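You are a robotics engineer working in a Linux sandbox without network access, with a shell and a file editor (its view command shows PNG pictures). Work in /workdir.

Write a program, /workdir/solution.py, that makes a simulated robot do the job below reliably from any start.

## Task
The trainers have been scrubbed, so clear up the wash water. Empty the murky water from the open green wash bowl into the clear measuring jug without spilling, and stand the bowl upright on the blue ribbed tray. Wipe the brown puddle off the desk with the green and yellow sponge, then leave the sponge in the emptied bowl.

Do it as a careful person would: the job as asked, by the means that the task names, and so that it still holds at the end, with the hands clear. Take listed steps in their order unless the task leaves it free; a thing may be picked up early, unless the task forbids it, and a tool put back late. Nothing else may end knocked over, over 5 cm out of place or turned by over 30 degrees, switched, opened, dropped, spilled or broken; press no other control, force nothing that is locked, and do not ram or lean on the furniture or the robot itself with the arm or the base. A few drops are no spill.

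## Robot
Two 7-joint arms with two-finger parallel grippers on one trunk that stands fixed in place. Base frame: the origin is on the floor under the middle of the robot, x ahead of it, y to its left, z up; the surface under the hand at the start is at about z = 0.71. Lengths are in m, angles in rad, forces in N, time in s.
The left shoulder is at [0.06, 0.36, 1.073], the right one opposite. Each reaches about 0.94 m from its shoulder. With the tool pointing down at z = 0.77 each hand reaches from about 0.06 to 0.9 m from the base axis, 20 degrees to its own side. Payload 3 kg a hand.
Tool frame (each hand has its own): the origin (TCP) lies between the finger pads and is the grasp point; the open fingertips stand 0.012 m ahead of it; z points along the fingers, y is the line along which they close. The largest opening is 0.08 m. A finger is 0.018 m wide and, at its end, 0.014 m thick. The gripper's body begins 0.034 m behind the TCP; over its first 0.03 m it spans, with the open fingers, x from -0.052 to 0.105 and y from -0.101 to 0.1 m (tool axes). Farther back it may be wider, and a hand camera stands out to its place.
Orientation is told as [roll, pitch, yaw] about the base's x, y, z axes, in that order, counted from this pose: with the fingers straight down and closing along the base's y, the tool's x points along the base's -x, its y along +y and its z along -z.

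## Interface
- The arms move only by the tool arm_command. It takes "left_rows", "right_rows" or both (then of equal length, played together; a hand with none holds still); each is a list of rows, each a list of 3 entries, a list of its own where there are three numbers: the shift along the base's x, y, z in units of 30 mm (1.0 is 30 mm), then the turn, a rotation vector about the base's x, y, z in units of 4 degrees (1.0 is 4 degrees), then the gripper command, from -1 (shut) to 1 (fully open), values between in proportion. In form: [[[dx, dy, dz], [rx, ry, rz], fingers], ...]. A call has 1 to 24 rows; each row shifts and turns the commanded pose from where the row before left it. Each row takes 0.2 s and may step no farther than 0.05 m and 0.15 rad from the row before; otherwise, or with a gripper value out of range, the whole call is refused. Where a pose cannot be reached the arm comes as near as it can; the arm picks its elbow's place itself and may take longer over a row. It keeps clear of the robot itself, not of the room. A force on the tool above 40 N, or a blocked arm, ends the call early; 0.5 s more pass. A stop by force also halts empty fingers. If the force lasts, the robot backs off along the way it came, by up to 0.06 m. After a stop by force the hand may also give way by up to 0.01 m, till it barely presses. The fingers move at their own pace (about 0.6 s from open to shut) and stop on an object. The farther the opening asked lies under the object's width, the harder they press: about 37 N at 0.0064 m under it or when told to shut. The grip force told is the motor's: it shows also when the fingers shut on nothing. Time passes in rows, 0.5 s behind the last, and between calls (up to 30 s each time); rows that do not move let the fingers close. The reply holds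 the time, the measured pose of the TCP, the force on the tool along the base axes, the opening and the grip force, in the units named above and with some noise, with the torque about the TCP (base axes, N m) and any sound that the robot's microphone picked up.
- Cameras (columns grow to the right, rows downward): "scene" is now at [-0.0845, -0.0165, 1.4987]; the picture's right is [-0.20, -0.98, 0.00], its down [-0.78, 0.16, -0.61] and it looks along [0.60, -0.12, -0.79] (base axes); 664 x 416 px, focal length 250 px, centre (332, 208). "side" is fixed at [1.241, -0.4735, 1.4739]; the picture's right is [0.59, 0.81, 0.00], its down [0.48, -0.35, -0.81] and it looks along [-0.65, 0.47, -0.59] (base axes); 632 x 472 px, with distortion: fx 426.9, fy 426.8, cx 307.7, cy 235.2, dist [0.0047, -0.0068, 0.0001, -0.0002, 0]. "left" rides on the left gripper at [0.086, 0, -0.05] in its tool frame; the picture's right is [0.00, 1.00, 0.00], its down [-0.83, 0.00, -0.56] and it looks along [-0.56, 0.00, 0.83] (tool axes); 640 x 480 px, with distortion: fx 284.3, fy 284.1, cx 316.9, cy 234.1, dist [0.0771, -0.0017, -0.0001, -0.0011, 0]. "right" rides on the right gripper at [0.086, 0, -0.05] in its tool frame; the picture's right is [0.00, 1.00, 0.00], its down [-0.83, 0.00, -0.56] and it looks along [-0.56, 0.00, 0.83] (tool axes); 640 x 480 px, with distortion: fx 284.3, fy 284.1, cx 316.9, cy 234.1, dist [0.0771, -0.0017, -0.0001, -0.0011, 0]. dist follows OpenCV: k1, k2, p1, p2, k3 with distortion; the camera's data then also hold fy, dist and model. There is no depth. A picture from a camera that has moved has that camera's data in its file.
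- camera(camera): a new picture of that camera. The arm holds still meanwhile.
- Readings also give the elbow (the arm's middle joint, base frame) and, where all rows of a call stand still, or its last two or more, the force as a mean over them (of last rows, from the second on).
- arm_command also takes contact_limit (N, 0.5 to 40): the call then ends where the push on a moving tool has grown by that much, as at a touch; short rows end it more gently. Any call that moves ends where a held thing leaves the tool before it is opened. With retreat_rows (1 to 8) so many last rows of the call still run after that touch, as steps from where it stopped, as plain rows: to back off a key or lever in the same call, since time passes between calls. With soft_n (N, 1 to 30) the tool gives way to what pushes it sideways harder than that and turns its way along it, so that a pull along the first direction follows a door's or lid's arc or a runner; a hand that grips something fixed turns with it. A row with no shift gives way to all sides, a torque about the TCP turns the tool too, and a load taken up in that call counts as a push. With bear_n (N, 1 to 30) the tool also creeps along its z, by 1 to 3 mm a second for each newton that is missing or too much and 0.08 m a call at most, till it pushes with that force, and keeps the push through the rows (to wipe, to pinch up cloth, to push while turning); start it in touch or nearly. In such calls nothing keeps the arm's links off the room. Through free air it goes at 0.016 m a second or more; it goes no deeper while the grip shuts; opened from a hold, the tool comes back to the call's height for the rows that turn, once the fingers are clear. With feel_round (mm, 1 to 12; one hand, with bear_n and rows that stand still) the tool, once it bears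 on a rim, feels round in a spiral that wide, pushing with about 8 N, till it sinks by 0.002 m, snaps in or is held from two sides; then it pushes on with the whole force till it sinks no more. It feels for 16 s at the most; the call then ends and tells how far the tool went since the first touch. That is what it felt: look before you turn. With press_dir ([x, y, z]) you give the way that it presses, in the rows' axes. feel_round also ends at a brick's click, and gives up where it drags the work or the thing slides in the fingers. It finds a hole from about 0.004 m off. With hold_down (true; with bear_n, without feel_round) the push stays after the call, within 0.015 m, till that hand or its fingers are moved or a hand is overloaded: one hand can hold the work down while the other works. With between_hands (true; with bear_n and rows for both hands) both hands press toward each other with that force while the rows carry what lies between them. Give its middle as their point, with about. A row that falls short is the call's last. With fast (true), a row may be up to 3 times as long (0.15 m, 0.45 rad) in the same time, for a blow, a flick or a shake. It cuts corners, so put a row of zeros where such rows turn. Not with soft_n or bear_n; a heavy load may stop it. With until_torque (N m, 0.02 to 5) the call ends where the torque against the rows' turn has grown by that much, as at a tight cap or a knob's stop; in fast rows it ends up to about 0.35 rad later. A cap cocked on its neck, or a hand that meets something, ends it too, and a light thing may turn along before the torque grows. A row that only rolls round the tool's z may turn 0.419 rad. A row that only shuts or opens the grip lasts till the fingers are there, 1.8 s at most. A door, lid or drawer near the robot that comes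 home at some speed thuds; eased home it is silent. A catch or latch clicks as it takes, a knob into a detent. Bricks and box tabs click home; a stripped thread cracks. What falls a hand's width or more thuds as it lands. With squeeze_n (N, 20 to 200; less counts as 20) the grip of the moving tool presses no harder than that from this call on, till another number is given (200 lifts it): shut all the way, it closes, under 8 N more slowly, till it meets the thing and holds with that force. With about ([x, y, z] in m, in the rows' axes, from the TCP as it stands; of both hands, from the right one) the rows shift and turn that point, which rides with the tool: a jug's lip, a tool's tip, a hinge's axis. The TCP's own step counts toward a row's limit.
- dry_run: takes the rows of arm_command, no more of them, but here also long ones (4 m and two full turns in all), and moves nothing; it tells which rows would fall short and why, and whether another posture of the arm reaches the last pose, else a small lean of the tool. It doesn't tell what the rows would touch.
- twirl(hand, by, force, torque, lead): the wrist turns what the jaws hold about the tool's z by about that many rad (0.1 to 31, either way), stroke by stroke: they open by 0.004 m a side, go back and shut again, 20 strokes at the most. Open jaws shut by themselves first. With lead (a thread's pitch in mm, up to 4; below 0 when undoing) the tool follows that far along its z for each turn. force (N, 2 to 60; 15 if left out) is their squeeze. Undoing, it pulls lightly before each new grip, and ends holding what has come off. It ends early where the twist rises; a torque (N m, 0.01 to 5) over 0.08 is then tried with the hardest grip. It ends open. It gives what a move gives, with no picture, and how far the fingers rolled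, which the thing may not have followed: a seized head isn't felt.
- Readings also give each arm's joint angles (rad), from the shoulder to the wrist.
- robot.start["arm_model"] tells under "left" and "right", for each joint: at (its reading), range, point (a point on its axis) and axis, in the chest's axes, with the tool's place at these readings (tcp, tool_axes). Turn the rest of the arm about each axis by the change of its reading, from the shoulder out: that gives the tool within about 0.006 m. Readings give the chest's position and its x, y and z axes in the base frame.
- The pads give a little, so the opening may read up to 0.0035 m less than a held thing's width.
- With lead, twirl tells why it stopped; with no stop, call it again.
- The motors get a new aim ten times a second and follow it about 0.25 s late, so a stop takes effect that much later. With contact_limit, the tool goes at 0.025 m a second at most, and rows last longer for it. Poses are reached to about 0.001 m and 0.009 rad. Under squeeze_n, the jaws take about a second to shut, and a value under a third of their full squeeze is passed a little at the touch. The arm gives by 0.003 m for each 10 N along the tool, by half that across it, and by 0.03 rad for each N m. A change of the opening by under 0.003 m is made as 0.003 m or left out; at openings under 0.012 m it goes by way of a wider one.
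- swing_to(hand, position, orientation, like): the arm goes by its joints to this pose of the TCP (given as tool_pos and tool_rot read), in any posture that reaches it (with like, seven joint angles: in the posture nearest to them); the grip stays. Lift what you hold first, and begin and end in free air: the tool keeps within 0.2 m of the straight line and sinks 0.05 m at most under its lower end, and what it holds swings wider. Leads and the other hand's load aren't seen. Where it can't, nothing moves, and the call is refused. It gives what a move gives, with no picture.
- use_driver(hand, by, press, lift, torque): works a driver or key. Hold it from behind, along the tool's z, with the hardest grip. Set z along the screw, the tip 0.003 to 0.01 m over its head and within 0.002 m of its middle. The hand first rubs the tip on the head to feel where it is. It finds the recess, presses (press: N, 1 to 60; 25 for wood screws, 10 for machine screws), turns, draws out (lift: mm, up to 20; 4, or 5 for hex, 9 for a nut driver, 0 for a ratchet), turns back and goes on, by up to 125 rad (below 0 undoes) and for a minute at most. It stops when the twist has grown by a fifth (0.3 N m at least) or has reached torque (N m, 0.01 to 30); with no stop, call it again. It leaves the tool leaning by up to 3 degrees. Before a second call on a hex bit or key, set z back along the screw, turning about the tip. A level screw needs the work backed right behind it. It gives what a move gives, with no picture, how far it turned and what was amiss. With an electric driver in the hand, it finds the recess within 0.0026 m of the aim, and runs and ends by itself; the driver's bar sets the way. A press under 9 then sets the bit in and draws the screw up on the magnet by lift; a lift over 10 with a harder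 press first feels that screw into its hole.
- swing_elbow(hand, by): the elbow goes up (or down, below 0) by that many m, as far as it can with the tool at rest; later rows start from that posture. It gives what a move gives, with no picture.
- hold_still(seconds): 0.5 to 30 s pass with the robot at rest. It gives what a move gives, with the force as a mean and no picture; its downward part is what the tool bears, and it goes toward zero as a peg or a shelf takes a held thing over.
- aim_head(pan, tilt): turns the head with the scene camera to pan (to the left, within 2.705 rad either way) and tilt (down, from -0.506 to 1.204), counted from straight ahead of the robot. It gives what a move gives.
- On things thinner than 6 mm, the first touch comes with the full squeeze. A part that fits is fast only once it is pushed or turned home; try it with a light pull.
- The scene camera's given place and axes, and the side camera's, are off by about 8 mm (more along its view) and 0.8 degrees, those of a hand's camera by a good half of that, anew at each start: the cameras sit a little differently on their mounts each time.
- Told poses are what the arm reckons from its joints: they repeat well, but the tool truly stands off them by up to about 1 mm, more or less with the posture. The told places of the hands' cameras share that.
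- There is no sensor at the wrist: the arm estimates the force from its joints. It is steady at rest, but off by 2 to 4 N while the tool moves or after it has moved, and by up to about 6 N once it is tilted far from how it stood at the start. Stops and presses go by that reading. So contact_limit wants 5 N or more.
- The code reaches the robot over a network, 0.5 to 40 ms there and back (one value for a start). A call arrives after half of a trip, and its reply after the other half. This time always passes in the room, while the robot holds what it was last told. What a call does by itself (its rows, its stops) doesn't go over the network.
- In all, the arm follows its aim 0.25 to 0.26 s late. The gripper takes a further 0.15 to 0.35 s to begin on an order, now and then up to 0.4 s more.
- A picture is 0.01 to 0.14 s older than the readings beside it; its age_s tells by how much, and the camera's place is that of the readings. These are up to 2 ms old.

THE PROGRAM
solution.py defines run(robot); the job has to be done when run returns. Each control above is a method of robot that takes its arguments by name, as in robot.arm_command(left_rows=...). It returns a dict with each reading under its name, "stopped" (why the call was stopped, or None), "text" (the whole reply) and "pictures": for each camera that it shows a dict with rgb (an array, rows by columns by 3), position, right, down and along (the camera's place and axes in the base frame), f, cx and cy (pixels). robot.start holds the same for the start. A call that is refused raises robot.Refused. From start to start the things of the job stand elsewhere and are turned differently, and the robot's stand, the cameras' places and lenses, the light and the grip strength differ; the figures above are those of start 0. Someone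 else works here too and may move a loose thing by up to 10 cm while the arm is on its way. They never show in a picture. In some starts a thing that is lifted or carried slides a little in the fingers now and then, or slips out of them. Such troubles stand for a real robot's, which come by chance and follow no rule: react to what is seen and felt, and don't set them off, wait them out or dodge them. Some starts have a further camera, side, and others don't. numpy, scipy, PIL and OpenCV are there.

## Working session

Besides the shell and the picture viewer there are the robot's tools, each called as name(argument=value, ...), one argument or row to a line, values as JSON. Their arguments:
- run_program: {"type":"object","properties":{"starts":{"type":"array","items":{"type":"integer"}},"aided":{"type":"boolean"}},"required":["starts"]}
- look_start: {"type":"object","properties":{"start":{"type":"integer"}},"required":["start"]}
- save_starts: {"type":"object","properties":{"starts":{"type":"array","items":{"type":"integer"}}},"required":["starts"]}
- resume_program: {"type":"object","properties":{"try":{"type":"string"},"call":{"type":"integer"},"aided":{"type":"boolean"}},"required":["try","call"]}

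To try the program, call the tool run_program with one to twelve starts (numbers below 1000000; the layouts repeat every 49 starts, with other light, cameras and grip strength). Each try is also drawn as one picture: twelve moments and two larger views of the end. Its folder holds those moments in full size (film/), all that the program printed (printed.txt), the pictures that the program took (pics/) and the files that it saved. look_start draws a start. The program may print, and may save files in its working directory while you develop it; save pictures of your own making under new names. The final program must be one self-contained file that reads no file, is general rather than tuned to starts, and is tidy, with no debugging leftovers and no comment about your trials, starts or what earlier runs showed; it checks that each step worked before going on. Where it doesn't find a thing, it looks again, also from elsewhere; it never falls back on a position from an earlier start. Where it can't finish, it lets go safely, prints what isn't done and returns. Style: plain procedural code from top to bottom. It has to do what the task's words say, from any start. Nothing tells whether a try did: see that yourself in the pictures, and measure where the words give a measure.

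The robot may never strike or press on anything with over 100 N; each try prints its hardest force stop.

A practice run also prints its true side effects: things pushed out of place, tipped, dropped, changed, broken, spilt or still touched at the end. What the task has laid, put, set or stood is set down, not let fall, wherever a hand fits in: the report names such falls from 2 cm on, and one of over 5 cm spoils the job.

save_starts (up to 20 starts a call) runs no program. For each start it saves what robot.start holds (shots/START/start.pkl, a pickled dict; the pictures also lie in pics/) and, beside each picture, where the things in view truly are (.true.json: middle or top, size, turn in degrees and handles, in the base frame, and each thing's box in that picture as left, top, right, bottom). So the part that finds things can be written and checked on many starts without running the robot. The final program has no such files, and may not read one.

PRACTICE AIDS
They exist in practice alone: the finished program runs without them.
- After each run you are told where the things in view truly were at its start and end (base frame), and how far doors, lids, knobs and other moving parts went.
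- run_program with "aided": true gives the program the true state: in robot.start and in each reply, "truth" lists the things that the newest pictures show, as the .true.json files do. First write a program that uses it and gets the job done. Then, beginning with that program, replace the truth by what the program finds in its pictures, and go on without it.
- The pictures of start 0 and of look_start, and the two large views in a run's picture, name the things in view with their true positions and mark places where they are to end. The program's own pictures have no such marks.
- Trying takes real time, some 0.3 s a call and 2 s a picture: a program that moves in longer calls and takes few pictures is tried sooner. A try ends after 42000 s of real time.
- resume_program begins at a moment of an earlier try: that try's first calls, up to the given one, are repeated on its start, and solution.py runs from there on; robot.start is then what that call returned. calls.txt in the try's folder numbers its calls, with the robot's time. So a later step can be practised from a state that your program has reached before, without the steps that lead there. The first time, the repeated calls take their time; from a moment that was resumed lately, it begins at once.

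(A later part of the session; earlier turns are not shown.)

View /workdir/v/a.png

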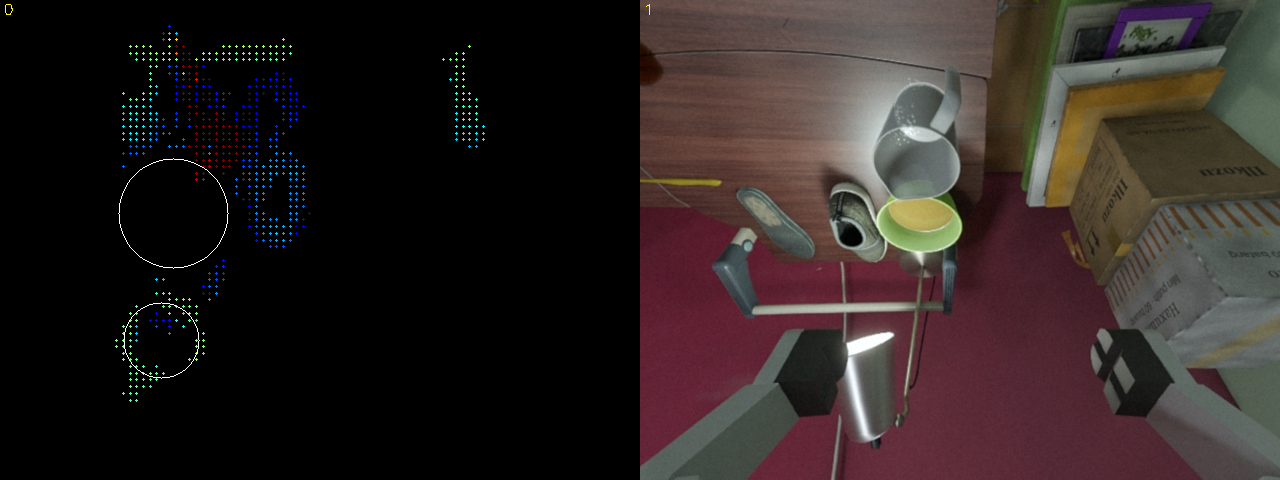

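```bash
cd /workdir && ls && wc -l src/*.py && cat src/00_head.py src/10_camera.py
```

```text
body.py
body_pour.py
build.sh
camlib.py
data.py
dev.py
devlib.py
explib.py
inhand.py
mkp.sh
mont.py
pics
prof.py
pv.py
runs
shots
solution.py
src
start0
t1.py
t2.py
t2a.py
t3.py
t4.py
t5.py
t6.py
t7.py
tab.py
tri.py
v
z.py
   69 src/00_head.py
  175 src/10_camera.py
  126 src/20_find.py
  118 src/30_plan.py
   91 src/40_move.py
  152 src/50_survey.py
  239 src/60_bowl.py
  140 src/70_sponge.py
   60 src/90_run.py
 1170 total
"""Pour the wash bowl into the jug, stand it on the tray, wipe up the puddle, put the sponge in the bowl."""
import cv2
import numpy as np
from scipy import ndimage
from scipy.optimize import least_squares
from scipy.spatial.transform import Rotation

DESK = 0.71
DESK_AREA = (0.22, 1.08, -0.7, 0.55)            # x and y limits of the search for things
WIPING_AREA = (0.25, 0.95, -0.65, 0.35)

BOWL_RADIUS, BOWL_HEIGHT, BOWL_FLARE = 0.0825, 0.089, 13.0
BOWL_WALL = np.array([[0.0825, 0.0], [0.0805, 0.004], [0.074, 0.035],      # radius, depth under the rim
                      [0.069, 0.058], [0.063, 0.075], [0.052, 0.089]])
JUG_RADIUS, JUG_FOOT, JUG_HEIGHT, JUG_HANDLE = 0.0575, 0.049, 0.145, 0.107
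TRAY_SIZE, TRAY_FLOOR, TRAY_EDGE = (0.30, 0.33), 0.007, 0.018
SPONGE_SIZE = (0.09, 0.06, 0.032)

UP = np.array([0.0, 0.0, 1.0])
FINGERS_DOWN = np.diag([-1.0, 1.0, -1.0])


class GiveUp(Exception):
    """A step cannot be done."""


class Slipped(Exception):
    """What a hand held is gone from its fingers."""


def turn(axis, degrees):
    return Rotation.from_euler(axis, degrees, degrees=True).as_matrix()


def pose(position, rotation=np.eye(3)):
    """A pose as a 4 by 4 matrix; stacks of positions and rotations give a stack."""
    matrix = np.zeros(np.shape(position)[:-1] + (4, 4))
    matrix[..., :3, :3], matrix[..., :3, 3], matrix[..., 3, 3] = rotation, position, 1
    return matrix


def placed(frame, points):
    return points @ np.swapaxes(frame[..., :3, :3], -1, -2) + frame[..., None, :3, 3]


def step_between(start, end):
    """The shift and the rotation vector that lead from one pose to another."""
    rotation = end[..., :3, :3] @ np.swapaxes(start[..., :3, :3], -1, -2)
    return end[..., :3, 3] - start[..., :3, 3], Rotation.from_matrix(rotation).as_rotvec()


def between(start, end, share):
    shift, twist = step_between(start, end)
    return pose(start[..., :3, 3] + share * shift, Rotation.from_rotvec(share * twist).as_matrix() @ start[..., :3, :3])


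def heading(degrees):
    angle = np.radians(degrees)
    return np.stack([np.cos(angle), np.sin(angle), 0 * angle], -1)


def at_height(xy, z):
    return np.array([xy[0], xy[1], z])


def apart(a, b):
    return float(np.hypot(a[0] - b[0], a[1] - b[1]))


# ---------------------------------------------------------------- camera geometry

HAND_CAMERA = np.array([0.086, 0, -0.05])                                       # in the tool's frame
HAND_CAMERA_AXES = np.array([[0, -0.83, -0.56], [1, 0, 0], [0, -0.56, 0.83]])


def make_view(picture, error, in_front=()):
    """A picture with its camera's pose, corrected by the mount's error (shift, turn; camera axes).

    in_front lists the corners, in the tool's frame, of bodies that block a hand camera's sight."""
    axes = np.column_stack([picture["right"], picture["down"], picture["along"]])
    lens = np.array([[picture["f"], 0, picture["cx"]],
                     [0, picture.get("fy", picture["f"]), picture["cy"]], [0, 0, 1.0]])
    view = {"rgb": np.ascontiguousarray(picture["rgb"], np.uint8), "lens": lens,
            "dist": np.array(picture.get("dist", np.zeros(5)), float),
            "position": np.array(picture["position"], float), "axes": Rotation.from_matrix(axes).as_matrix()}
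    view["clear"] = np.full(view["rgb"].shape[:2], 255, np.uint8)
    for corners in in_front:
        pixels = project(dict(view, position=HAND_CAMERA, axes=HAND_CAMERA_AXES), corners)
        cv2.fillConvexPoly(view["clear"], cv2.convexHull(pixels.astype(np.int32)), 0)
    return corrected(view, error)


def corrected(view, error):
    return dict(view, position=view["position"] + view["axes"] @ error[:3],
                axes=view["axes"] @ Rotation.from_rotvec(error[3:]).as_matrix())


def finger_corners(opening):
    return [[[x, side * (opening / 2 + y), z] for x in (-0.015, 0.014)
             for y, z in ((-0.005, 0.017), (0.019, 0.017), (0.002, -0.045), (0.038, -0.045))] for side in (-1, 1)]


def project(view, points):
    """Pixels of base-frame points; far off the picture for those that the camera doesn't face."""
    seen = (np.asarray(points, float) - view["position"]) @ view["axes"]
    depth = np.maximum(seen[..., 2], 1e-6)
    x, y = np.clip(seen[..., 0] / depth, -3, 3), np.clip(seen[..., 1] / depth, -3, 3)
    k1, k2, p1, p2, k3 = view["dist"]
    r2 = np.minimum(x * x + y * y, 4.0)
    scale = 1 + r2 * (k1 + r2 * (k2 + r2 * k3))
    u = x * scale + 2 * p1 * x * y + p2 * (r2 + 2 * x * x)
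    v = y * scale + 2 * p2 * x * y + p1 * (r2 + 2 * y * y)
    pixels = np.stack([u, v], -1) * np.diag(view["lens"])[:2] + view["lens"][:2, 2]
    return np.where(seen[..., 2:] > 0.01, pixels, -1e4)


def grid(area, step):
    """The x and y of a map's cells; rows run along x and columns along y."""
    return np.stack(np.meshgrid(np.arange(area[0], area[1], step), np.arange(area[2], area[3], step),
                                indexing="ij"), -1)


def around(xy, reach):
    return xy[0] - reach, xy[0] + reach, xy[1] - reach, xy[1] + reach


def widened(area, by):
    return area[0] - by, area[1] + by, area[2] - by, area[3] + by


def overhead(view, cells, z):
    """The picture laid onto the level plane at z, and which of the cells it shows."""
    pixels = project(view, np.dstack([cells, np.full(cells.shape[:2], z)])).astype(np.float32)
    rgb = cv2.remap(view["rgb"], pixels, None, cv2.INTER_LINEAR, borderMode=cv2.BORDER_REPLICATE)
    return rgb.astype(np.float32), cv2.remap(view["clear"], pixels, None, cv2.INTER_LINEAR) > 250


def blur(image, sigma):
    return cv2.GaussianBlur(np.asarray(image, np.float32), (0, 0), sigma)


def disc(radius):
    return cv2.getStructuringElement(cv2.MORPH_ELLIPSE, (2 * radius + 1, 2 * radius + 1))


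def shrink(mask, radius):
    return cv2.erode(mask.astype(np.uint8), disc(radius)) > 0


def grow(mask, radius):
    return cv2.dilate(mask.astype(np.uint8), disc(radius)) > 0


def tints(rgb):
    """Redness (red over green) and blueness (blue over green), which don't change with brightness."""
    level = np.log(np.asarray(rgb, np.float32) + 6)
    return level[..., 0] - level[..., 1], level[..., 2] - level[..., 1]


def peak_offset(before, at, after):
    return 0.5 * (before - after) / min(before - 2 * at + after, -1e-9)


def shared_marks(first, second, cells):
    """Marks on the desk that two views both show: where each view puts them."""
    maps, usable = [], True
    for view in (first, second):
        rgb, shown = overhead(view, cells, DESK)
        grey = np.log(rgb.mean(2) + 10)
        maps.append(blur(grey, 1.0) - blur(grey, 5))
        usable = usable & shrink(shown, 22) & shrink(tints(blur(rgb, 3))[0] > -0.05, 8)
    patch, reach = 14, 12
    usable[:patch + reach] = usable[-patch - reach:] = False
    usable[:, :patch + reach] = usable[:, -patch - reach:] = False
    corners = cv2.goodFeaturesToTrack(maps[0], 200, 0.002, 10, mask=usable.astype(np.uint8), blockSize=9)
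    step, pairs = cells[1, 0, 0] - cells[0, 0, 0], []
    for j, i in ([] if corners is None else corners[:, 0].astype(int)):
        wide = patch + reach
        match = cv2.matchTemplate(maps[1][i - wide:i + wide + 1, j - wide:j + wide + 1],
                                  maps[0][i - patch:i + patch + 1, j - patch:j + patch + 1], cv2.TM_CCOEFF_NORMED)
        a, b = np.unravel_index(match.argmax(), match.shape)
        if match[a, b] > 0.6 and 0 < a < 2 * reach and 0 < b < 2 * reach:
            shift = np.array([a + peak_offset(*match[a - 1:a + 2, b]), b + peak_offset(*match[a, b - 1:b + 2])])
            pairs.append([cells[i, j], cells[i, j] + (shift - reach) * step])
    return np.reshape(pairs, (-1, 2, 2))


def mount_error(views, area):
    """How a hand's camera sits on its mount: the error that makes its views of the desk agree."""
    cells, sightings = grid(area, 0.0015), []
    for index, first in enumerate(views):
        for second in views[index + 1:]:
            marks = shared_marks(first, second, cells)
            marks = np.dstack([marks, np.full(marks.shape[:2], DESK)])
            sightings.append([(view, (marks[:, k] - view["position"]) @ view["axes"])
                              for k, view in enumerate((first, second))])

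    def on_desk(view, rays, error):
        view = corrected(view, error)
        rays = rays @ view["axes"].T
        return view["position"][:2] + rays[:, :2] * (DESK - view["position"][2]) / rays[:, 2:]

    def misfit(scaled):
        error = scaled * spread
        gaps = np.concatenate([on_desk(*a, error) - on_desk(*b, error) for a, b in sightings]) / 0.001
        size = np.maximum((gaps ** 2).sum(1, keepdims=True), 1e-9)
        return np.concatenate([(gaps * np.sqrt(tolerance ** 2 * np.log1p(size / tolerance ** 2) / size)).ravel(), scaled])

    spread, scaled = np.repeat([0.004, 0.008], 3), np.zeros(6)
    for tolerance in (5.0, 2.0, 1.0):
        scaled = least_squares(misfit, scaled).x
    return scaled * spread


def stereo_points(first, second):
    """Base-frame points from two views taken side by side."""
    if (second["position"] - first["position"]) @ first["axes"][:, 0] < 0:
        first, second = second, first
    base = np.linalg.norm(second["position"] - first["position"])
    right = (second["position"] - first["position"]) / base
    down = np.cross(first["axes"][:, 2], right)
    down /= np.linalg.norm(down)
    axes = np.column_stack([right, down, np.cross(right, down)])
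    reach, (height, width) = 96, np.add(first["clear"].shape, (160, 60))
    lens = first["lens"] + [[0, 0, reach + 30], [0, 0, 80], [0, 0, 0]]
    greys, clear = [], []
    for view in (first, second):
        maps = cv2.initUndistortRectifyMap(view["lens"], view["dist"], axes.T @ view["axes"], lens,
                                           (int(width + reach), int(height)), cv2.CV_32FC1)
        grey = cv2.remap(blur(np.sqrt(view["rgb"].mean(2)) * 16, 0.8), *maps, cv2.INTER_LINEAR)
        greys.append(np.clip(grey, 0, 255).astype(np.uint8))
        clear.append(shrink(cv2.remap(view["clear"], *maps, cv2.INTER_LINEAR) > 250, 4))
    matcher = cv2.StereoSGBM_create(0, reach, 7, P1=300, P2=2400, disp12MaxDiff=1, uniquenessRatio=15,
                                    speckleWindowSize=120, speckleRange=1, mode=cv2.STEREO_SGBM_MODE_HH)
    disparity = matcher.compute(*greys) / 16.0
    edges = blur(np.abs(cv2.Sobel(greys[0], cv2.CV_32F, 1, 0)), 1.5)
    v, u = np.nonzero((disparity > 8) & clear[0] & (edges > 12))
    there = np.maximum(u - disparity[v, u], 0).astype(int)
    alike = clear[1][v, there] & (np.abs(greys[0][v, u] - greys[1][v, there].astype(float)) < 16)
    v, u = v[alike], u[alike]
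    rays = np.column_stack([u, v, np.ones(len(u))]) @ np.linalg.inv(lens).T
    return first["position"] + (rays * (lens[0, 0] * base / disparity[v, u])[:, None]) @ axes.T
```

```bash
cd /workdir && cat src/20_find.py src/30_plan.py
```

```text
# ---------------------------------------------------------------- finding things

def ramp(value, zero, one):
    return np.clip((value - zero) / (one - zero), 0, 1)


def bowl_colour(redness, blueness):
    return ramp(blueness, -0.12, -0.26) * ramp(redness - 0.5 * blueness, 0.75, 0.6)


def jug_colour(redness, blueness):
    return ramp(np.abs(redness + 0.03), 0.17, 0.09) * ramp(np.abs(blueness + 0.05), 0.2, 0.11)


def tray_colour(redness, blueness):
    return ramp(blueness - redness, 0.04, 0.14) * ramp(redness, 0.0, -0.07)


def sponge_green(redness, blueness):
    return ramp(redness, -0.1, -0.25) * ramp(blueness, -0.08, -0.2) * ramp(redness - blueness, 0.3, 0.15)


def sponge_yellow(redness, blueness):
    return ramp(blueness, -0.3, -0.45) * ramp(np.abs(redness - 0.12), 0.22, 0.14)


def spread_over(image, kernel):
    return cv2.filter2D(np.asarray(image, np.float32), -1, np.asarray(kernel, np.float32),
                        borderType=cv2.BORDER_CONSTANT)


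def summit(score, cells, area):
    """The place of a map's highest score within the area, and that score."""
    within = ((cells >= area[::2]) & (cells <= area[1::2])).all(2)
    i, j = np.unravel_index(np.where(within, score, -np.inf).argmax(), score.shape)
    shift = np.clip([peak_offset(*score[i - 1:i + 2, j]), peak_offset(*score[i, j - 1:j + 2])], -1, 1)
    return cells[i, j] + shift * (cells[1, 1] - cells[0, 0]), float(score[i, j])


def ring_scores(views, cells, z, radius, colour):
    """For each cell, how well a level ring about it follows edges and encloses the colour."""
    step = cells[1, 0, 0] - cells[0, 0, 0]
    reach = int(radius / step) + 4
    offsets = (np.mgrid[-reach:reach + 1, -reach:reach + 1] * step).T @ [1j, 1]
    ring = np.exp(-0.5 * ((np.abs(offsets) - radius) / step) ** 2)
    ring, inside = ring / ring.sum(), (np.abs(offsets) < radius) / (np.abs(offsets) < radius).sum()
    across = ring * np.exp(2j * np.angle(offsets))
    total, weight = 0.0, 0.0
    for view in views:
        rgb, shown = overhead(view, cells, z)
        along_x, along_y = np.gradient(blur(np.log(rgb + 20), 0.8), axis=(0, 1))
        edges = ((along_x + 1j * along_y) ** 2).sum(2)
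        edges *= shrink(shown, 2) / (np.abs(edges) + 0.04 ** 2)
        fit = spread_over(edges.real, across.real) + spread_over(edges.imag, across.imag)
        if colour:
            fit *= spread_over(colour(*tints(blur(rgb, 1))) * shown, inside) / (spread_over(shown, inside) + 1e-3)
        total, weight = total + fit, weight + spread_over(shown, ring)
    return total / np.maximum(weight, 0.6 * np.sqrt(len(views)))


def find_rim(views, area, z, radius, colour):
    """The middle of a round vessel's rim, and how sure that is."""
    cells = grid(widened(area, radius), 0.003)
    place, score = summit(ring_scores(views, cells, z, radius, colour), cells, area)
    cells = grid(around(place, radius + 0.012), 0.0015)
    return summit(ring_scores(views, cells, z, radius, None), cells, around(place, 0.008))[0], score


def best_oblong(views, area, step, z, size, colour, angles):
    cells = grid(widened(area, 0.9 * max(size)), step)
    total, weight = 0.0, 0.0
    for view in views:
        rgb, shown = overhead(view, cells, z)
        total, weight = total + (2 * colour(*tints(blur(rgb, 1))) - 1) * shown, weight + shown
    evidence = total / np.maximum(weight, 1)
    border = 0.2 * min(size)
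    reach = int((np.hypot(*size) / 2 + 1.5 * border) / step)
    offsets = (np.mgrid[-reach:reach + 1, -reach:reach + 1] * step).T @ [1j, 1]
    found = []
    for angle in angles:
        turned = offsets * np.exp(-1j * np.radians(angle))
        beyond = np.maximum(np.abs(turned.real) - size[0] / 2, np.abs(turned.imag) - size[1] / 2)
        inside = ramp(beyond, step / 2, -step / 2)
        outside = ramp(beyond, border + step / 2, border - step / 2) - inside
        score = spread_over(evidence, inside / inside.sum() - outside / outside.sum()) / 2
        found.append((*summit(score, cells, area), angle))
    return max(found, key=lambda entry: entry[1])


def find_oblong(views, area, z, size, colour):
    """The middle of an oblong of this colour, how sure that is, and the heading of its first side."""
    step = np.sqrt(min(size)) / 60
    place, _, angle = best_oblong(views, area, step, z, size, colour, np.arange(-90, 90, 10))
    return best_oblong(views, around(place, 3 * step), step / 3, z, size, colour, angle + np.arange(-8, 9, 2))


def find(name, views, area, floor=DESK):
    """A thing's place, and its heading if it is oblong; None where the views don't show it."""
    if name == "bowl":
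        place, score = find_rim(views, area, floor + BOWL_HEIGHT, BOWL_RADIUS - 0.001, bowl_colour)
        return {"at": place} if score > 0.3 else None
    if name == "jug":
        place, score = find_rim(views, area, floor + JUG_HEIGHT, JUG_RADIUS, jug_colour)
        return {"at": place} if score > 0.25 else None
    height, size, colour = {"tray": (TRAY_EDGE, TRAY_SIZE, tray_colour),
                            "sponge": (SPONGE_SIZE[2], SPONGE_SIZE[:2], sponge_green),
                            "upturned sponge": (SPONGE_SIZE[2], SPONGE_SIZE[:2], sponge_yellow)}[name]
    place, score, angle = find_oblong(views, area, floor + height, size, colour)
    return {"at": place, "heading": float(angle)} if score > 0.45 else None


def brown_patches(views, area):
    """Where most views show brown liquid, darker than the desk round it: an array of places for each patch."""
    cells, brown, dark, seen = grid(area, 0.0015), 0, 0, 0
    for view in views:
        rgb, shown = overhead(view, cells, DESK)
        redness, blueness = tints(blur(rgb, 1.0))
        brown = brown + (shown & (redness > 0.3) & (blueness < -0.4))
        dark = dark + (shown & (rgb.mean(2) < cv2.blur(rgb.mean(2), (101, 101))))
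        seen = seen + shown
    labels, count = ndimage.label(grow(shrink(brown > 0.5 * seen, 1), 1))
    patches = [labels == label for label in range(1, count + 1)]
    return sorted((cells[patch] for patch in patches if dark[patch].sum() > 0.5 * seen[patch].sum()),
                  key=len, reverse=True)


# ---------------------------------------------------------------- planning

def box_points(low, high, spacing=0.018):
    """Points all over the faces of a box."""
    sides = [np.linspace(a, b, int(np.ceil((b - a) / spacing)) + 1) for a, b in zip(low, high)]
    points = np.stack(np.meshgrid(*sides), -1).reshape(-1, 3)
    return points[(np.isclose(points, low) | np.isclose(points, high)).any(1)]


def round_points(rings, count=28):
    """Points on level rings about the z axis, each given as (radius, z)."""
    return np.concatenate([radius * heading(np.arange(count) * 360 / count) + z * UP for radius, z in rings])


HAND_POINTS = np.concatenate([
    box_points((-0.021, -0.1, -0.1), (0.021, 0.1, -0.034), 0.025),             # body
    box_points((-0.031, -0.07, -0.1), (0.031, 0.07, -0.042), 0.035),
    box_points((0.05, -0.028, -0.085), (0.105, 0.028, -0.034), 0.028),         # camera
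    box_points((-0.052, -0.02, -0.1), (-0.05, 0.02, -0.045), 0.04),
    [[x, y, z] for x in (-0.009, 0.009) for y in (-0.052, 0.052) for z in (0.012, -0.012)],
    round_points([(0.05, -0.125), (0.06, -0.16), (0.06, -0.2), (0.055, -0.25)], 10)])
BOWL_POINTS = round_points([(radius, -depth) for radius, depth in BOWL_WALL[[0, 2, 4, 5]]], 20)
NO_POINTS = np.zeros((0, 3))
LINK_RADIUS = 0.07
ROOM_CORNER, ROOM_CELL, ROOM_SHAPE = np.array([0.1, -0.9, DESK]), 0.01, (120, 180, 80)


def arm_shape(job, hand, joints):
    """For rows of joint angles: the tool's pose, and a point on each joint's axis and that axis."""
    model, chest = job["robot"].start["arm_model"][hand], np.array(job["now"]["chest position"])
    moved, points, axes = pose(np.zeros((len(joints), 3))), [], []
    for k in range(7):
        points.append(moved[:, :3, :3] @ (chest + model["point"][k]) + moved[:, :3, 3])
        axes.append(moved[:, :3, :3] @ np.array(model["axis"][k]))
        rotation = Rotation.from_rotvec(axes[k] * (joints[:, k:k + 1] - model["at"][k])).as_matrix()
        moved = pose(points[k] - np.einsum("nij,nj->ni", rotation, points[k]), rotation) @ moved
    tool = moved @ pose(chest + model["tcp"], np.transpose(model["tool_axes"]))
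    return tool, np.stack(points, 1), np.stack(axes, 1)


def reach(job, hand, joints, goals):
    """The least turns of the joints that bring the tool to the goals; whether they do; the forearm's line."""
    for remaining in (2, 1, 0):
        tool, points, axes = arm_shape(job, hand, joints)
        miss = np.concatenate(step_between(tool, goals), 1)
        if remaining:
            effect = np.concatenate([np.cross(axes, tool[:, None, :3, 3] - points), axes], 2)
            weights = np.linalg.solve(np.swapaxes(effect, 1, 2) @ effect + 1e-4 * np.eye(6), miss[..., None])
            joints = joints + (effect @ weights)[..., 0]
    forearm = np.stack([points[:, 3] + share * (points[:, 4] - points[:, 3]) for share in np.linspace(0, 1, 6)], 1)
    return joints, np.abs(miss).max(1) < 0.003, forearm


def room_cells(points):
    cells = np.round((points - ROOM_CORNER) / ROOM_CELL).astype(int)
    return tuple(cells[((cells >= 0) & (cells < ROOM_SHAPE)).all(1)].T)


def solid_points(points):
    """Thins stereo points to one a cell, leaving out the desk and specks."""
    counts = np.zeros(ROOM_SHAPE, int)
    np.add.at(counts, room_cells(points[points[:, 2] > DESK + 0.025]), 1)
    solid = counts >= 4
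    labels, _ = ndimage.label(ndimage.binary_dilation(solid), np.ones((3, 3, 3)))
    solid &= np.bincount(labels[solid], minlength=labels.max() + 1)[labels] >= 8
    return np.argwhere(solid) * ROOM_CELL + ROOM_CORNER


def distance_field(points):
    free = np.ones(ROOM_SHAPE, bool)
    free[room_cells(points)] = False
    return ndimage.distance_transform_edt(free).astype(np.float32) * ROOM_CELL


def distances(field, points):
    cells = np.moveaxis((points - ROOM_CORNER) / ROOM_CELL, -1, 0)
    return ndimage.map_coordinates(field, cells, order=1, mode="nearest")


def way_from_here(job, hand):
    return [{"poses": [tool_pose(job, hand)], "joints": np.array(job["now"][hand + "_joint angles"]), "cost": 0.0}]


def extend(job, hand, field, ways, options, load=NO_POINTS, keep=60):
    """Carries each way on by each option, a (cost, poses) that options(last pose) lists; keeps the best.

    Long turns of the joints, joints near their limits and nearness to obstacles add to the cost."""
    pairs = [(dict(way, choice=choice), *option) for way in ways
             for choice, option in enumerate(options(way["poses"][-1]))]
    if not pairs:
        return []
    keys = np.array([[way["poses"][-1], *poses] for way, _, poses in pairs])
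    joints = np.array([way["joints"] for way, _, _ in pairs])
    costs = np.array([way["cost"] + cost for way, cost, _ in pairs])
    limits = np.array(job["robot"].start["arm_model"][hand]["range"])
    limits[3, 0] = 0.55                                                        # the elbow is straight there
    body = np.concatenate([HAND_POINTS, load])
    for leg in range(keys.shape[1] - 1):
        shift, twist = step_between(keys[:, leg], keys[:, leg + 1])
        count = int(max(np.linalg.norm(shift, axis=1).max() / 0.04, np.linalg.norm(twist, axis=1).max() / 0.25)) + 1
        for share in np.arange(1, count + 1) / count:
            alive = np.flatnonzero(np.isfinite(costs))
            if not len(alive):
                return []
            goals = between(keys[alive, leg], keys[alive, leg + 1], share)
            turned, reached, forearm = reach(job, hand, joints[alive], goals)
            points = placed(goals, body)
            room = np.minimum(distances(field, points).min(1), distances(field, forearm).min(1) - LINK_RADIUS)
            room = np.minimum(room, points[..., 0].min(1) - 0.15)
            play = np.minimum(turned - limits[:, 0], limits[:, 1] - turned).min(1)
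            costs[alive] += np.linalg.norm(turned - joints[alive], axis=1)
            costs[alive] += (12 * ramp(room, 0.045, 0.0) ** 3 + 6 * ramp(play, 0.45, 0.0) ** 2) / np.sqrt(count)
            costs[alive[~reached | (room < 0.007) | (play < 0.1)]] = np.inf
            joints[alive] = turned
    return [dict(pairs[k][0], poses=pairs[k][0]["poses"] + list(pairs[k][2]), joints=joints[k], cost=costs[k])
            for k in np.argsort(costs)[:keep] if np.isfinite(costs[k])]
```

```bash
cd /workdir && cat src/40_move.py src/50_survey.py
```

```text
# ---------------------------------------------------------------- moving and looking

BRISK, CAREFUL, STEADY = (0.04, 0.13), (0.025, 0.1), (0.016, 0.06)            # a row's longest shift and turn
OPEN, SHUT = 0.08, 0.0


def tool_pose(job, hand):
    rotation = Rotation.from_euler("xyz", job["now"][hand + "_tool_rot"]).as_matrix()
    return pose(job["now"][hand + "_tool_pos"], rotation @ FINGERS_DOWN)


def hand_at(position, yaw=0.0, pitch=0.0):
    return pose(position, turn("z", yaw) @ turn("y", pitch) @ FINGERS_DOWN)


def raised(frame, by):
    return pose(by * UP) @ frame


def rows_through(job, hand, poses):
    poses = np.array([tool_pose(job, hand), *poses])
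    shifts, twists = step_between(poses[:-1], poses[1:])
    return [[(shift / 0.03).tolist(), (np.degrees(twist) / 4).tolist(), job["opening"][hand] / 0.04 - 1]
            for shift, twist in zip(shifts, twists)]


def grips_something(job, hand):
    return job["now"][hand + "_grasp_force"] > 2 and job["now"][hand + "_grip_width"] > 0.0015


def play(job, hand, poses, **options):
    """One row for each pose; tells why the call was stopped, if it was. Goes on if a held thing only shifted."""
    for _ in range(5):
        job["now"] = job["robot"].arm_command(**{hand + "_rows": rows_through(job, hand, poses)}, **options)
        if hand in job["way back"] and not grips_something(job, hand):
            raise Slipped
        if "left the tool" not in (job["now"]["stopped"] or ""):
            break
        shifts, twists = step_between(tool_pose(job, hand)[None], np.array(poses))
        poses = poses[(np.linalg.norm(shifts, axis=1) + 0.3 * np.linalg.norm(twists, axis=1)).argmin():]
    return job["now"]["stopped"]


def glide(job, hand, goal, pace=BRISK, **options):
    """Goes straight to a pose, setting off and stopping softly; tells why it was stopped, if it was."""
    start = tool_pose(job, hand)
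    shift, twist = step_between(start, goal)
    rows = np.pi / 2 * max(np.linalg.norm(shift) / pace[0], np.linalg.norm(twist) / pace[1])
    calls = int(rows / 24) + 1
    shares = 0.5 - 0.5 * np.cos(np.linspace(0, np.pi, max(int(rows / calls), 2) + 2)[1:])
    for call in range(calls):
        stopped = play(job, hand, [between(start, goal, (call + share) / calls) for share in shares], **options)
        if stopped:
            return stopped
    return None


def go(job, hand, goals, pace=BRISK):
    """Goes through free air from pose to pose, and makes sure of arriving."""
    for goal in goals:
        stopped = glide(job, hand, goal, pace)
        shift, twist = step_between(tool_pose(job, hand), goal)
        if stopped or np.linalg.norm(shift) > 0.015 or np.linalg.norm(twist) > 0.08:
            raise GiveUp(f"the {hand} hand did not get to its place ({stopped or 'out of reach'})")


def creep(job, hand, goal):
    """Goes the last bit to a pose very slowly; tells whether a touch ended that early."""
    start = tool_pose(job, hand)
    count = int(np.linalg.norm(goal[:3, 3] - start[:3, 3]) / 0.002) + 1
    steps = [between(start, goal, share) for share in np.arange(1, count + 1) / count]
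    return any(play(job, hand, steps[first:first + 24], contact_limit=6) for first in range(0, count, 24))


def set_fingers(job, hand, opening):
    job["opening"][hand] = opening
    play(job, hand, [tool_pose(job, hand)] * 5)


def release(job, hand, opening):
    job["way back"].pop(hand, None)
    set_fingers(job, hand, opening)


def look(job, camera, held=None):
    """A new view; held lists the corners of what that camera's hand holds."""
    in_front = [] if camera == "scene" else finger_corners(job["now"][camera + "_grip_width"])
    picture = job["robot"].camera(camera=camera)["pictures"][camera]
    return make_view(picture, job["mount"][camera], in_front + ([] if held is None else [held]))


# ---------------------------------------------------------------- getting to know the desk

SIDE = {"left": 1, "right": -1}
THINGS = ("bowl", "jug", "tray", "sponge")
# x, y, z, yaw and pitch of the left hand, all well above what stands on the desk
STEREO_VIEWPOINTS = [(0.54, 0.32, 1.16, 0, -15), (0.56, 0.267, 1.18, 0, -15),
                     (0.49, 0.267, 1.14, 0, 14), (0.465, 0.32, 1.13, 0, 14)]
TURNED_VIEWPOINTS = [(0.55, 0.18, 1.0, 0, 0), (0.6, 0.22, 1.0, -90, 0), (0.65, 0.18, 1.04, -170, 0)]
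LOOKOUTS = [(0.55, 0.3, 1.18, -90, 0), (0.62, 0.36, 1.1, -30, 0), (0.42, 0.3, 1.2, -20, 5), (0.62, 0.25, 1.15, 60, 0)]


def viewpoint(hand, x, y, z, yaw=0, pitch=0):
    """A pose of the left hand, or its mirror image for the right."""
    return hand_at([x, SIDE[hand] * y, z], SIDE[hand] * yaw, pitch)


def park(job, hand):
    go(job, hand, [viewpoint(hand, 0.42, 0.42, 1.15, -45)])


def views_from(job, hand, viewpoints):
    views = []
    for place in viewpoints:
        go(job, hand, [viewpoint(hand, *place)])
        views.append(look(job, hand))
    return views


def stereo_views(job, hand):
    return views_from(job, hand, STEREO_VIEWPOINTS)


def note_clutter(job, hand, views):
    """Keeps what stands about as points, without the bowl and the sponge, and the heading of the jug's handle."""
    points = solid_points(np.concatenate([stereo_points(*views[:2]), stereo_points(*views[2:4])]))
    for name, radius, height in (("bowl", BOWL_RADIUS + 0.015, BOWL_HEIGHT + 0.03), ("sponge", 0.06, 0.05)):
        own = (np.linalg.norm(points[:, :2] - job[name]["at"], axis=1) < radius) & (points[:, 2] < DESK + height)
        points = points[~own]
    job["clutter"][hand] = points
    offsets = (points[np.abs(points[:, 2] - DESK - 0.125) < 0.03, :2] - job["jug"]["at"]) @ [1, 1j]
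    handle = offsets[np.abs(np.abs(offsets) - 0.095) < 0.018]
    if len(handle) >= 5 and abs(handle.mean()) > 0.08:
        job["jug"]["heading"] = np.degrees(np.angle(handle.mean()))


def obstacles(job, hand, more=NO_POINTS):
    """How far each place is from the clutter, the jug and the other hand."""
    levels = np.arange(0.02, JUG_HEIGHT + 0.006, 0.01)
    jug = round_points([(radius, z) for radius in np.arange(0.009, JUG_HANDLE + 0.003, 0.01) for z in levels], 72)
    if "heading" in job["jug"]:
        along, aside, _ = (jug @ turn("z", job["jug"]["heading"])).T
        jug = jug[(np.hypot(along, aside) < JUG_RADIUS + 0.003) | ((along > 0) & (np.abs(aside) < 0.015))]
    other = placed(tool_pose(job, "left" if hand == "right" else "right"), HAND_POINTS)
    return distance_field(np.concatenate([job["clutter"][hand], jug + at_height(job["jug"]["at"], DESK), other, more]))


def on_tray(job, place, margin):
    return np.all(np.abs((place - job["tray"]["at"]) @ turn("z", job["tray"]["heading"])[:2, :2])
                  < np.array(TRAY_SIZE) / 2 - margin)


def floor_under(job, place):
    return DESK + TRAY_FLOOR * ("tray" in job and on_tray(job, place, 0.02))


def find_again(job, name, views):
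    """Looks for a thing round its last place."""
    last = job[name]["at"]
    floor = DESK if name == "tray" else floor_under(job, last)
    found = find(name, views, around(last, 0.14), floor)
    if name == "sponge" and not found and job["sponge fell"]:
        return find("upturned sponge", views, around(last, 0.14), floor)
    return found


def search(job, name, hand, views=()):
    """Finds a thing in the views, round its last place or anywhere; failing that, from other places."""
    for places in ([], LOOKOUTS[:2], LOOKOUTS[2:]):
        if places:
            views = views_from(job, hand, places)
            park(job, hand)
        found = views and (name in job and find_again(job, name, views) or find(name, views, DESK_AREA))
        if found:
            return found
    raise GiveUp(f"the {name} is not to be seen")


def seen_by_head(job, name):
    found = find_again(job, name, [look(job, "scene")])
    return found and dict(found, at=found["at"] + job["head offset"][name])


def note_place(job, name, found, tolerance):
    """Takes over a thing's new place if it differs from the last one; tells whether it does."""
    moved = apart(found["at"], job[name]["at"]) > tolerance
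    if moved:
        job[name] = found
    return moved


def note_head_offsets(job):
    """Notes by how much the head's camera, which sits a little off, misplaces each thing."""
    view, offsets = look(job, "scene"), {}
    for name in THINGS:
        found = find(name, [view], around(job[name]["at"], 0.05))
        if found:
            offsets[name] = job[name]["at"] - found["at"]
    usual = np.median(list(offsets.values()), 0) if offsets else np.zeros(2)
    job["head offset"] = {name: offsets[name] if name in offsets and apart(offsets[name], usual) < 0.018 else usual
                          for name in THINGS}


def search_puddle(job, views):
    for places in ([], LOOKOUTS[:2], LOOKOUTS[2:]):
        if places:
            views = views_from(job, "right", places)
            park(job, "right")
        patches = brown_patches(views, WIPING_AREA)
        if patches and len(patches[0]) > 200:
            return patches[0]
    raise GiveUp("the puddle is not to be seen")


def survey(job):
    """Lets each hand look the desk over, which also shows how its camera sits, and notes what is where."""
    job["now"] = job["robot"].aim_head(pan=0.0, tilt=0.88)
    park(job, "right")
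    views = {}
    for hand in SIDE:
        views[hand] = stereo_views(job, hand) + views_from(job, hand, TURNED_VIEWPOINTS)
        park(job, hand)
        job["mount"][hand] = mount_error(views[hand][1:2] + views[hand][4:], (0.3, 0.95, -0.5, 0.4))
        views[hand] = [corrected(view, job["mount"][hand]) for view in views[hand]]
    both = views["left"][1:] + views["right"][1:]
    for name in THINGS:
        job[name] = search(job, name, "right" if name == "sponge" else "left", both)
    job["puddle"] = search_puddle(job, both)
    for hand in SIDE:
        note_clutter(job, hand, views[hand])
    note_head_offsets(job)


def look_again(job, hand, names):
    """Renews the places of these things and the clutter, with an empty hand that ends parked."""
    job["opening"][hand] = OPEN
    views = stereo_views(job, hand)
    park(job, hand)
    for name in names:
        note_place(job, name, search(job, name, hand, views), 0.008 if name == "jug" else 0.0)
    note_clutter(job, hand, views)
```

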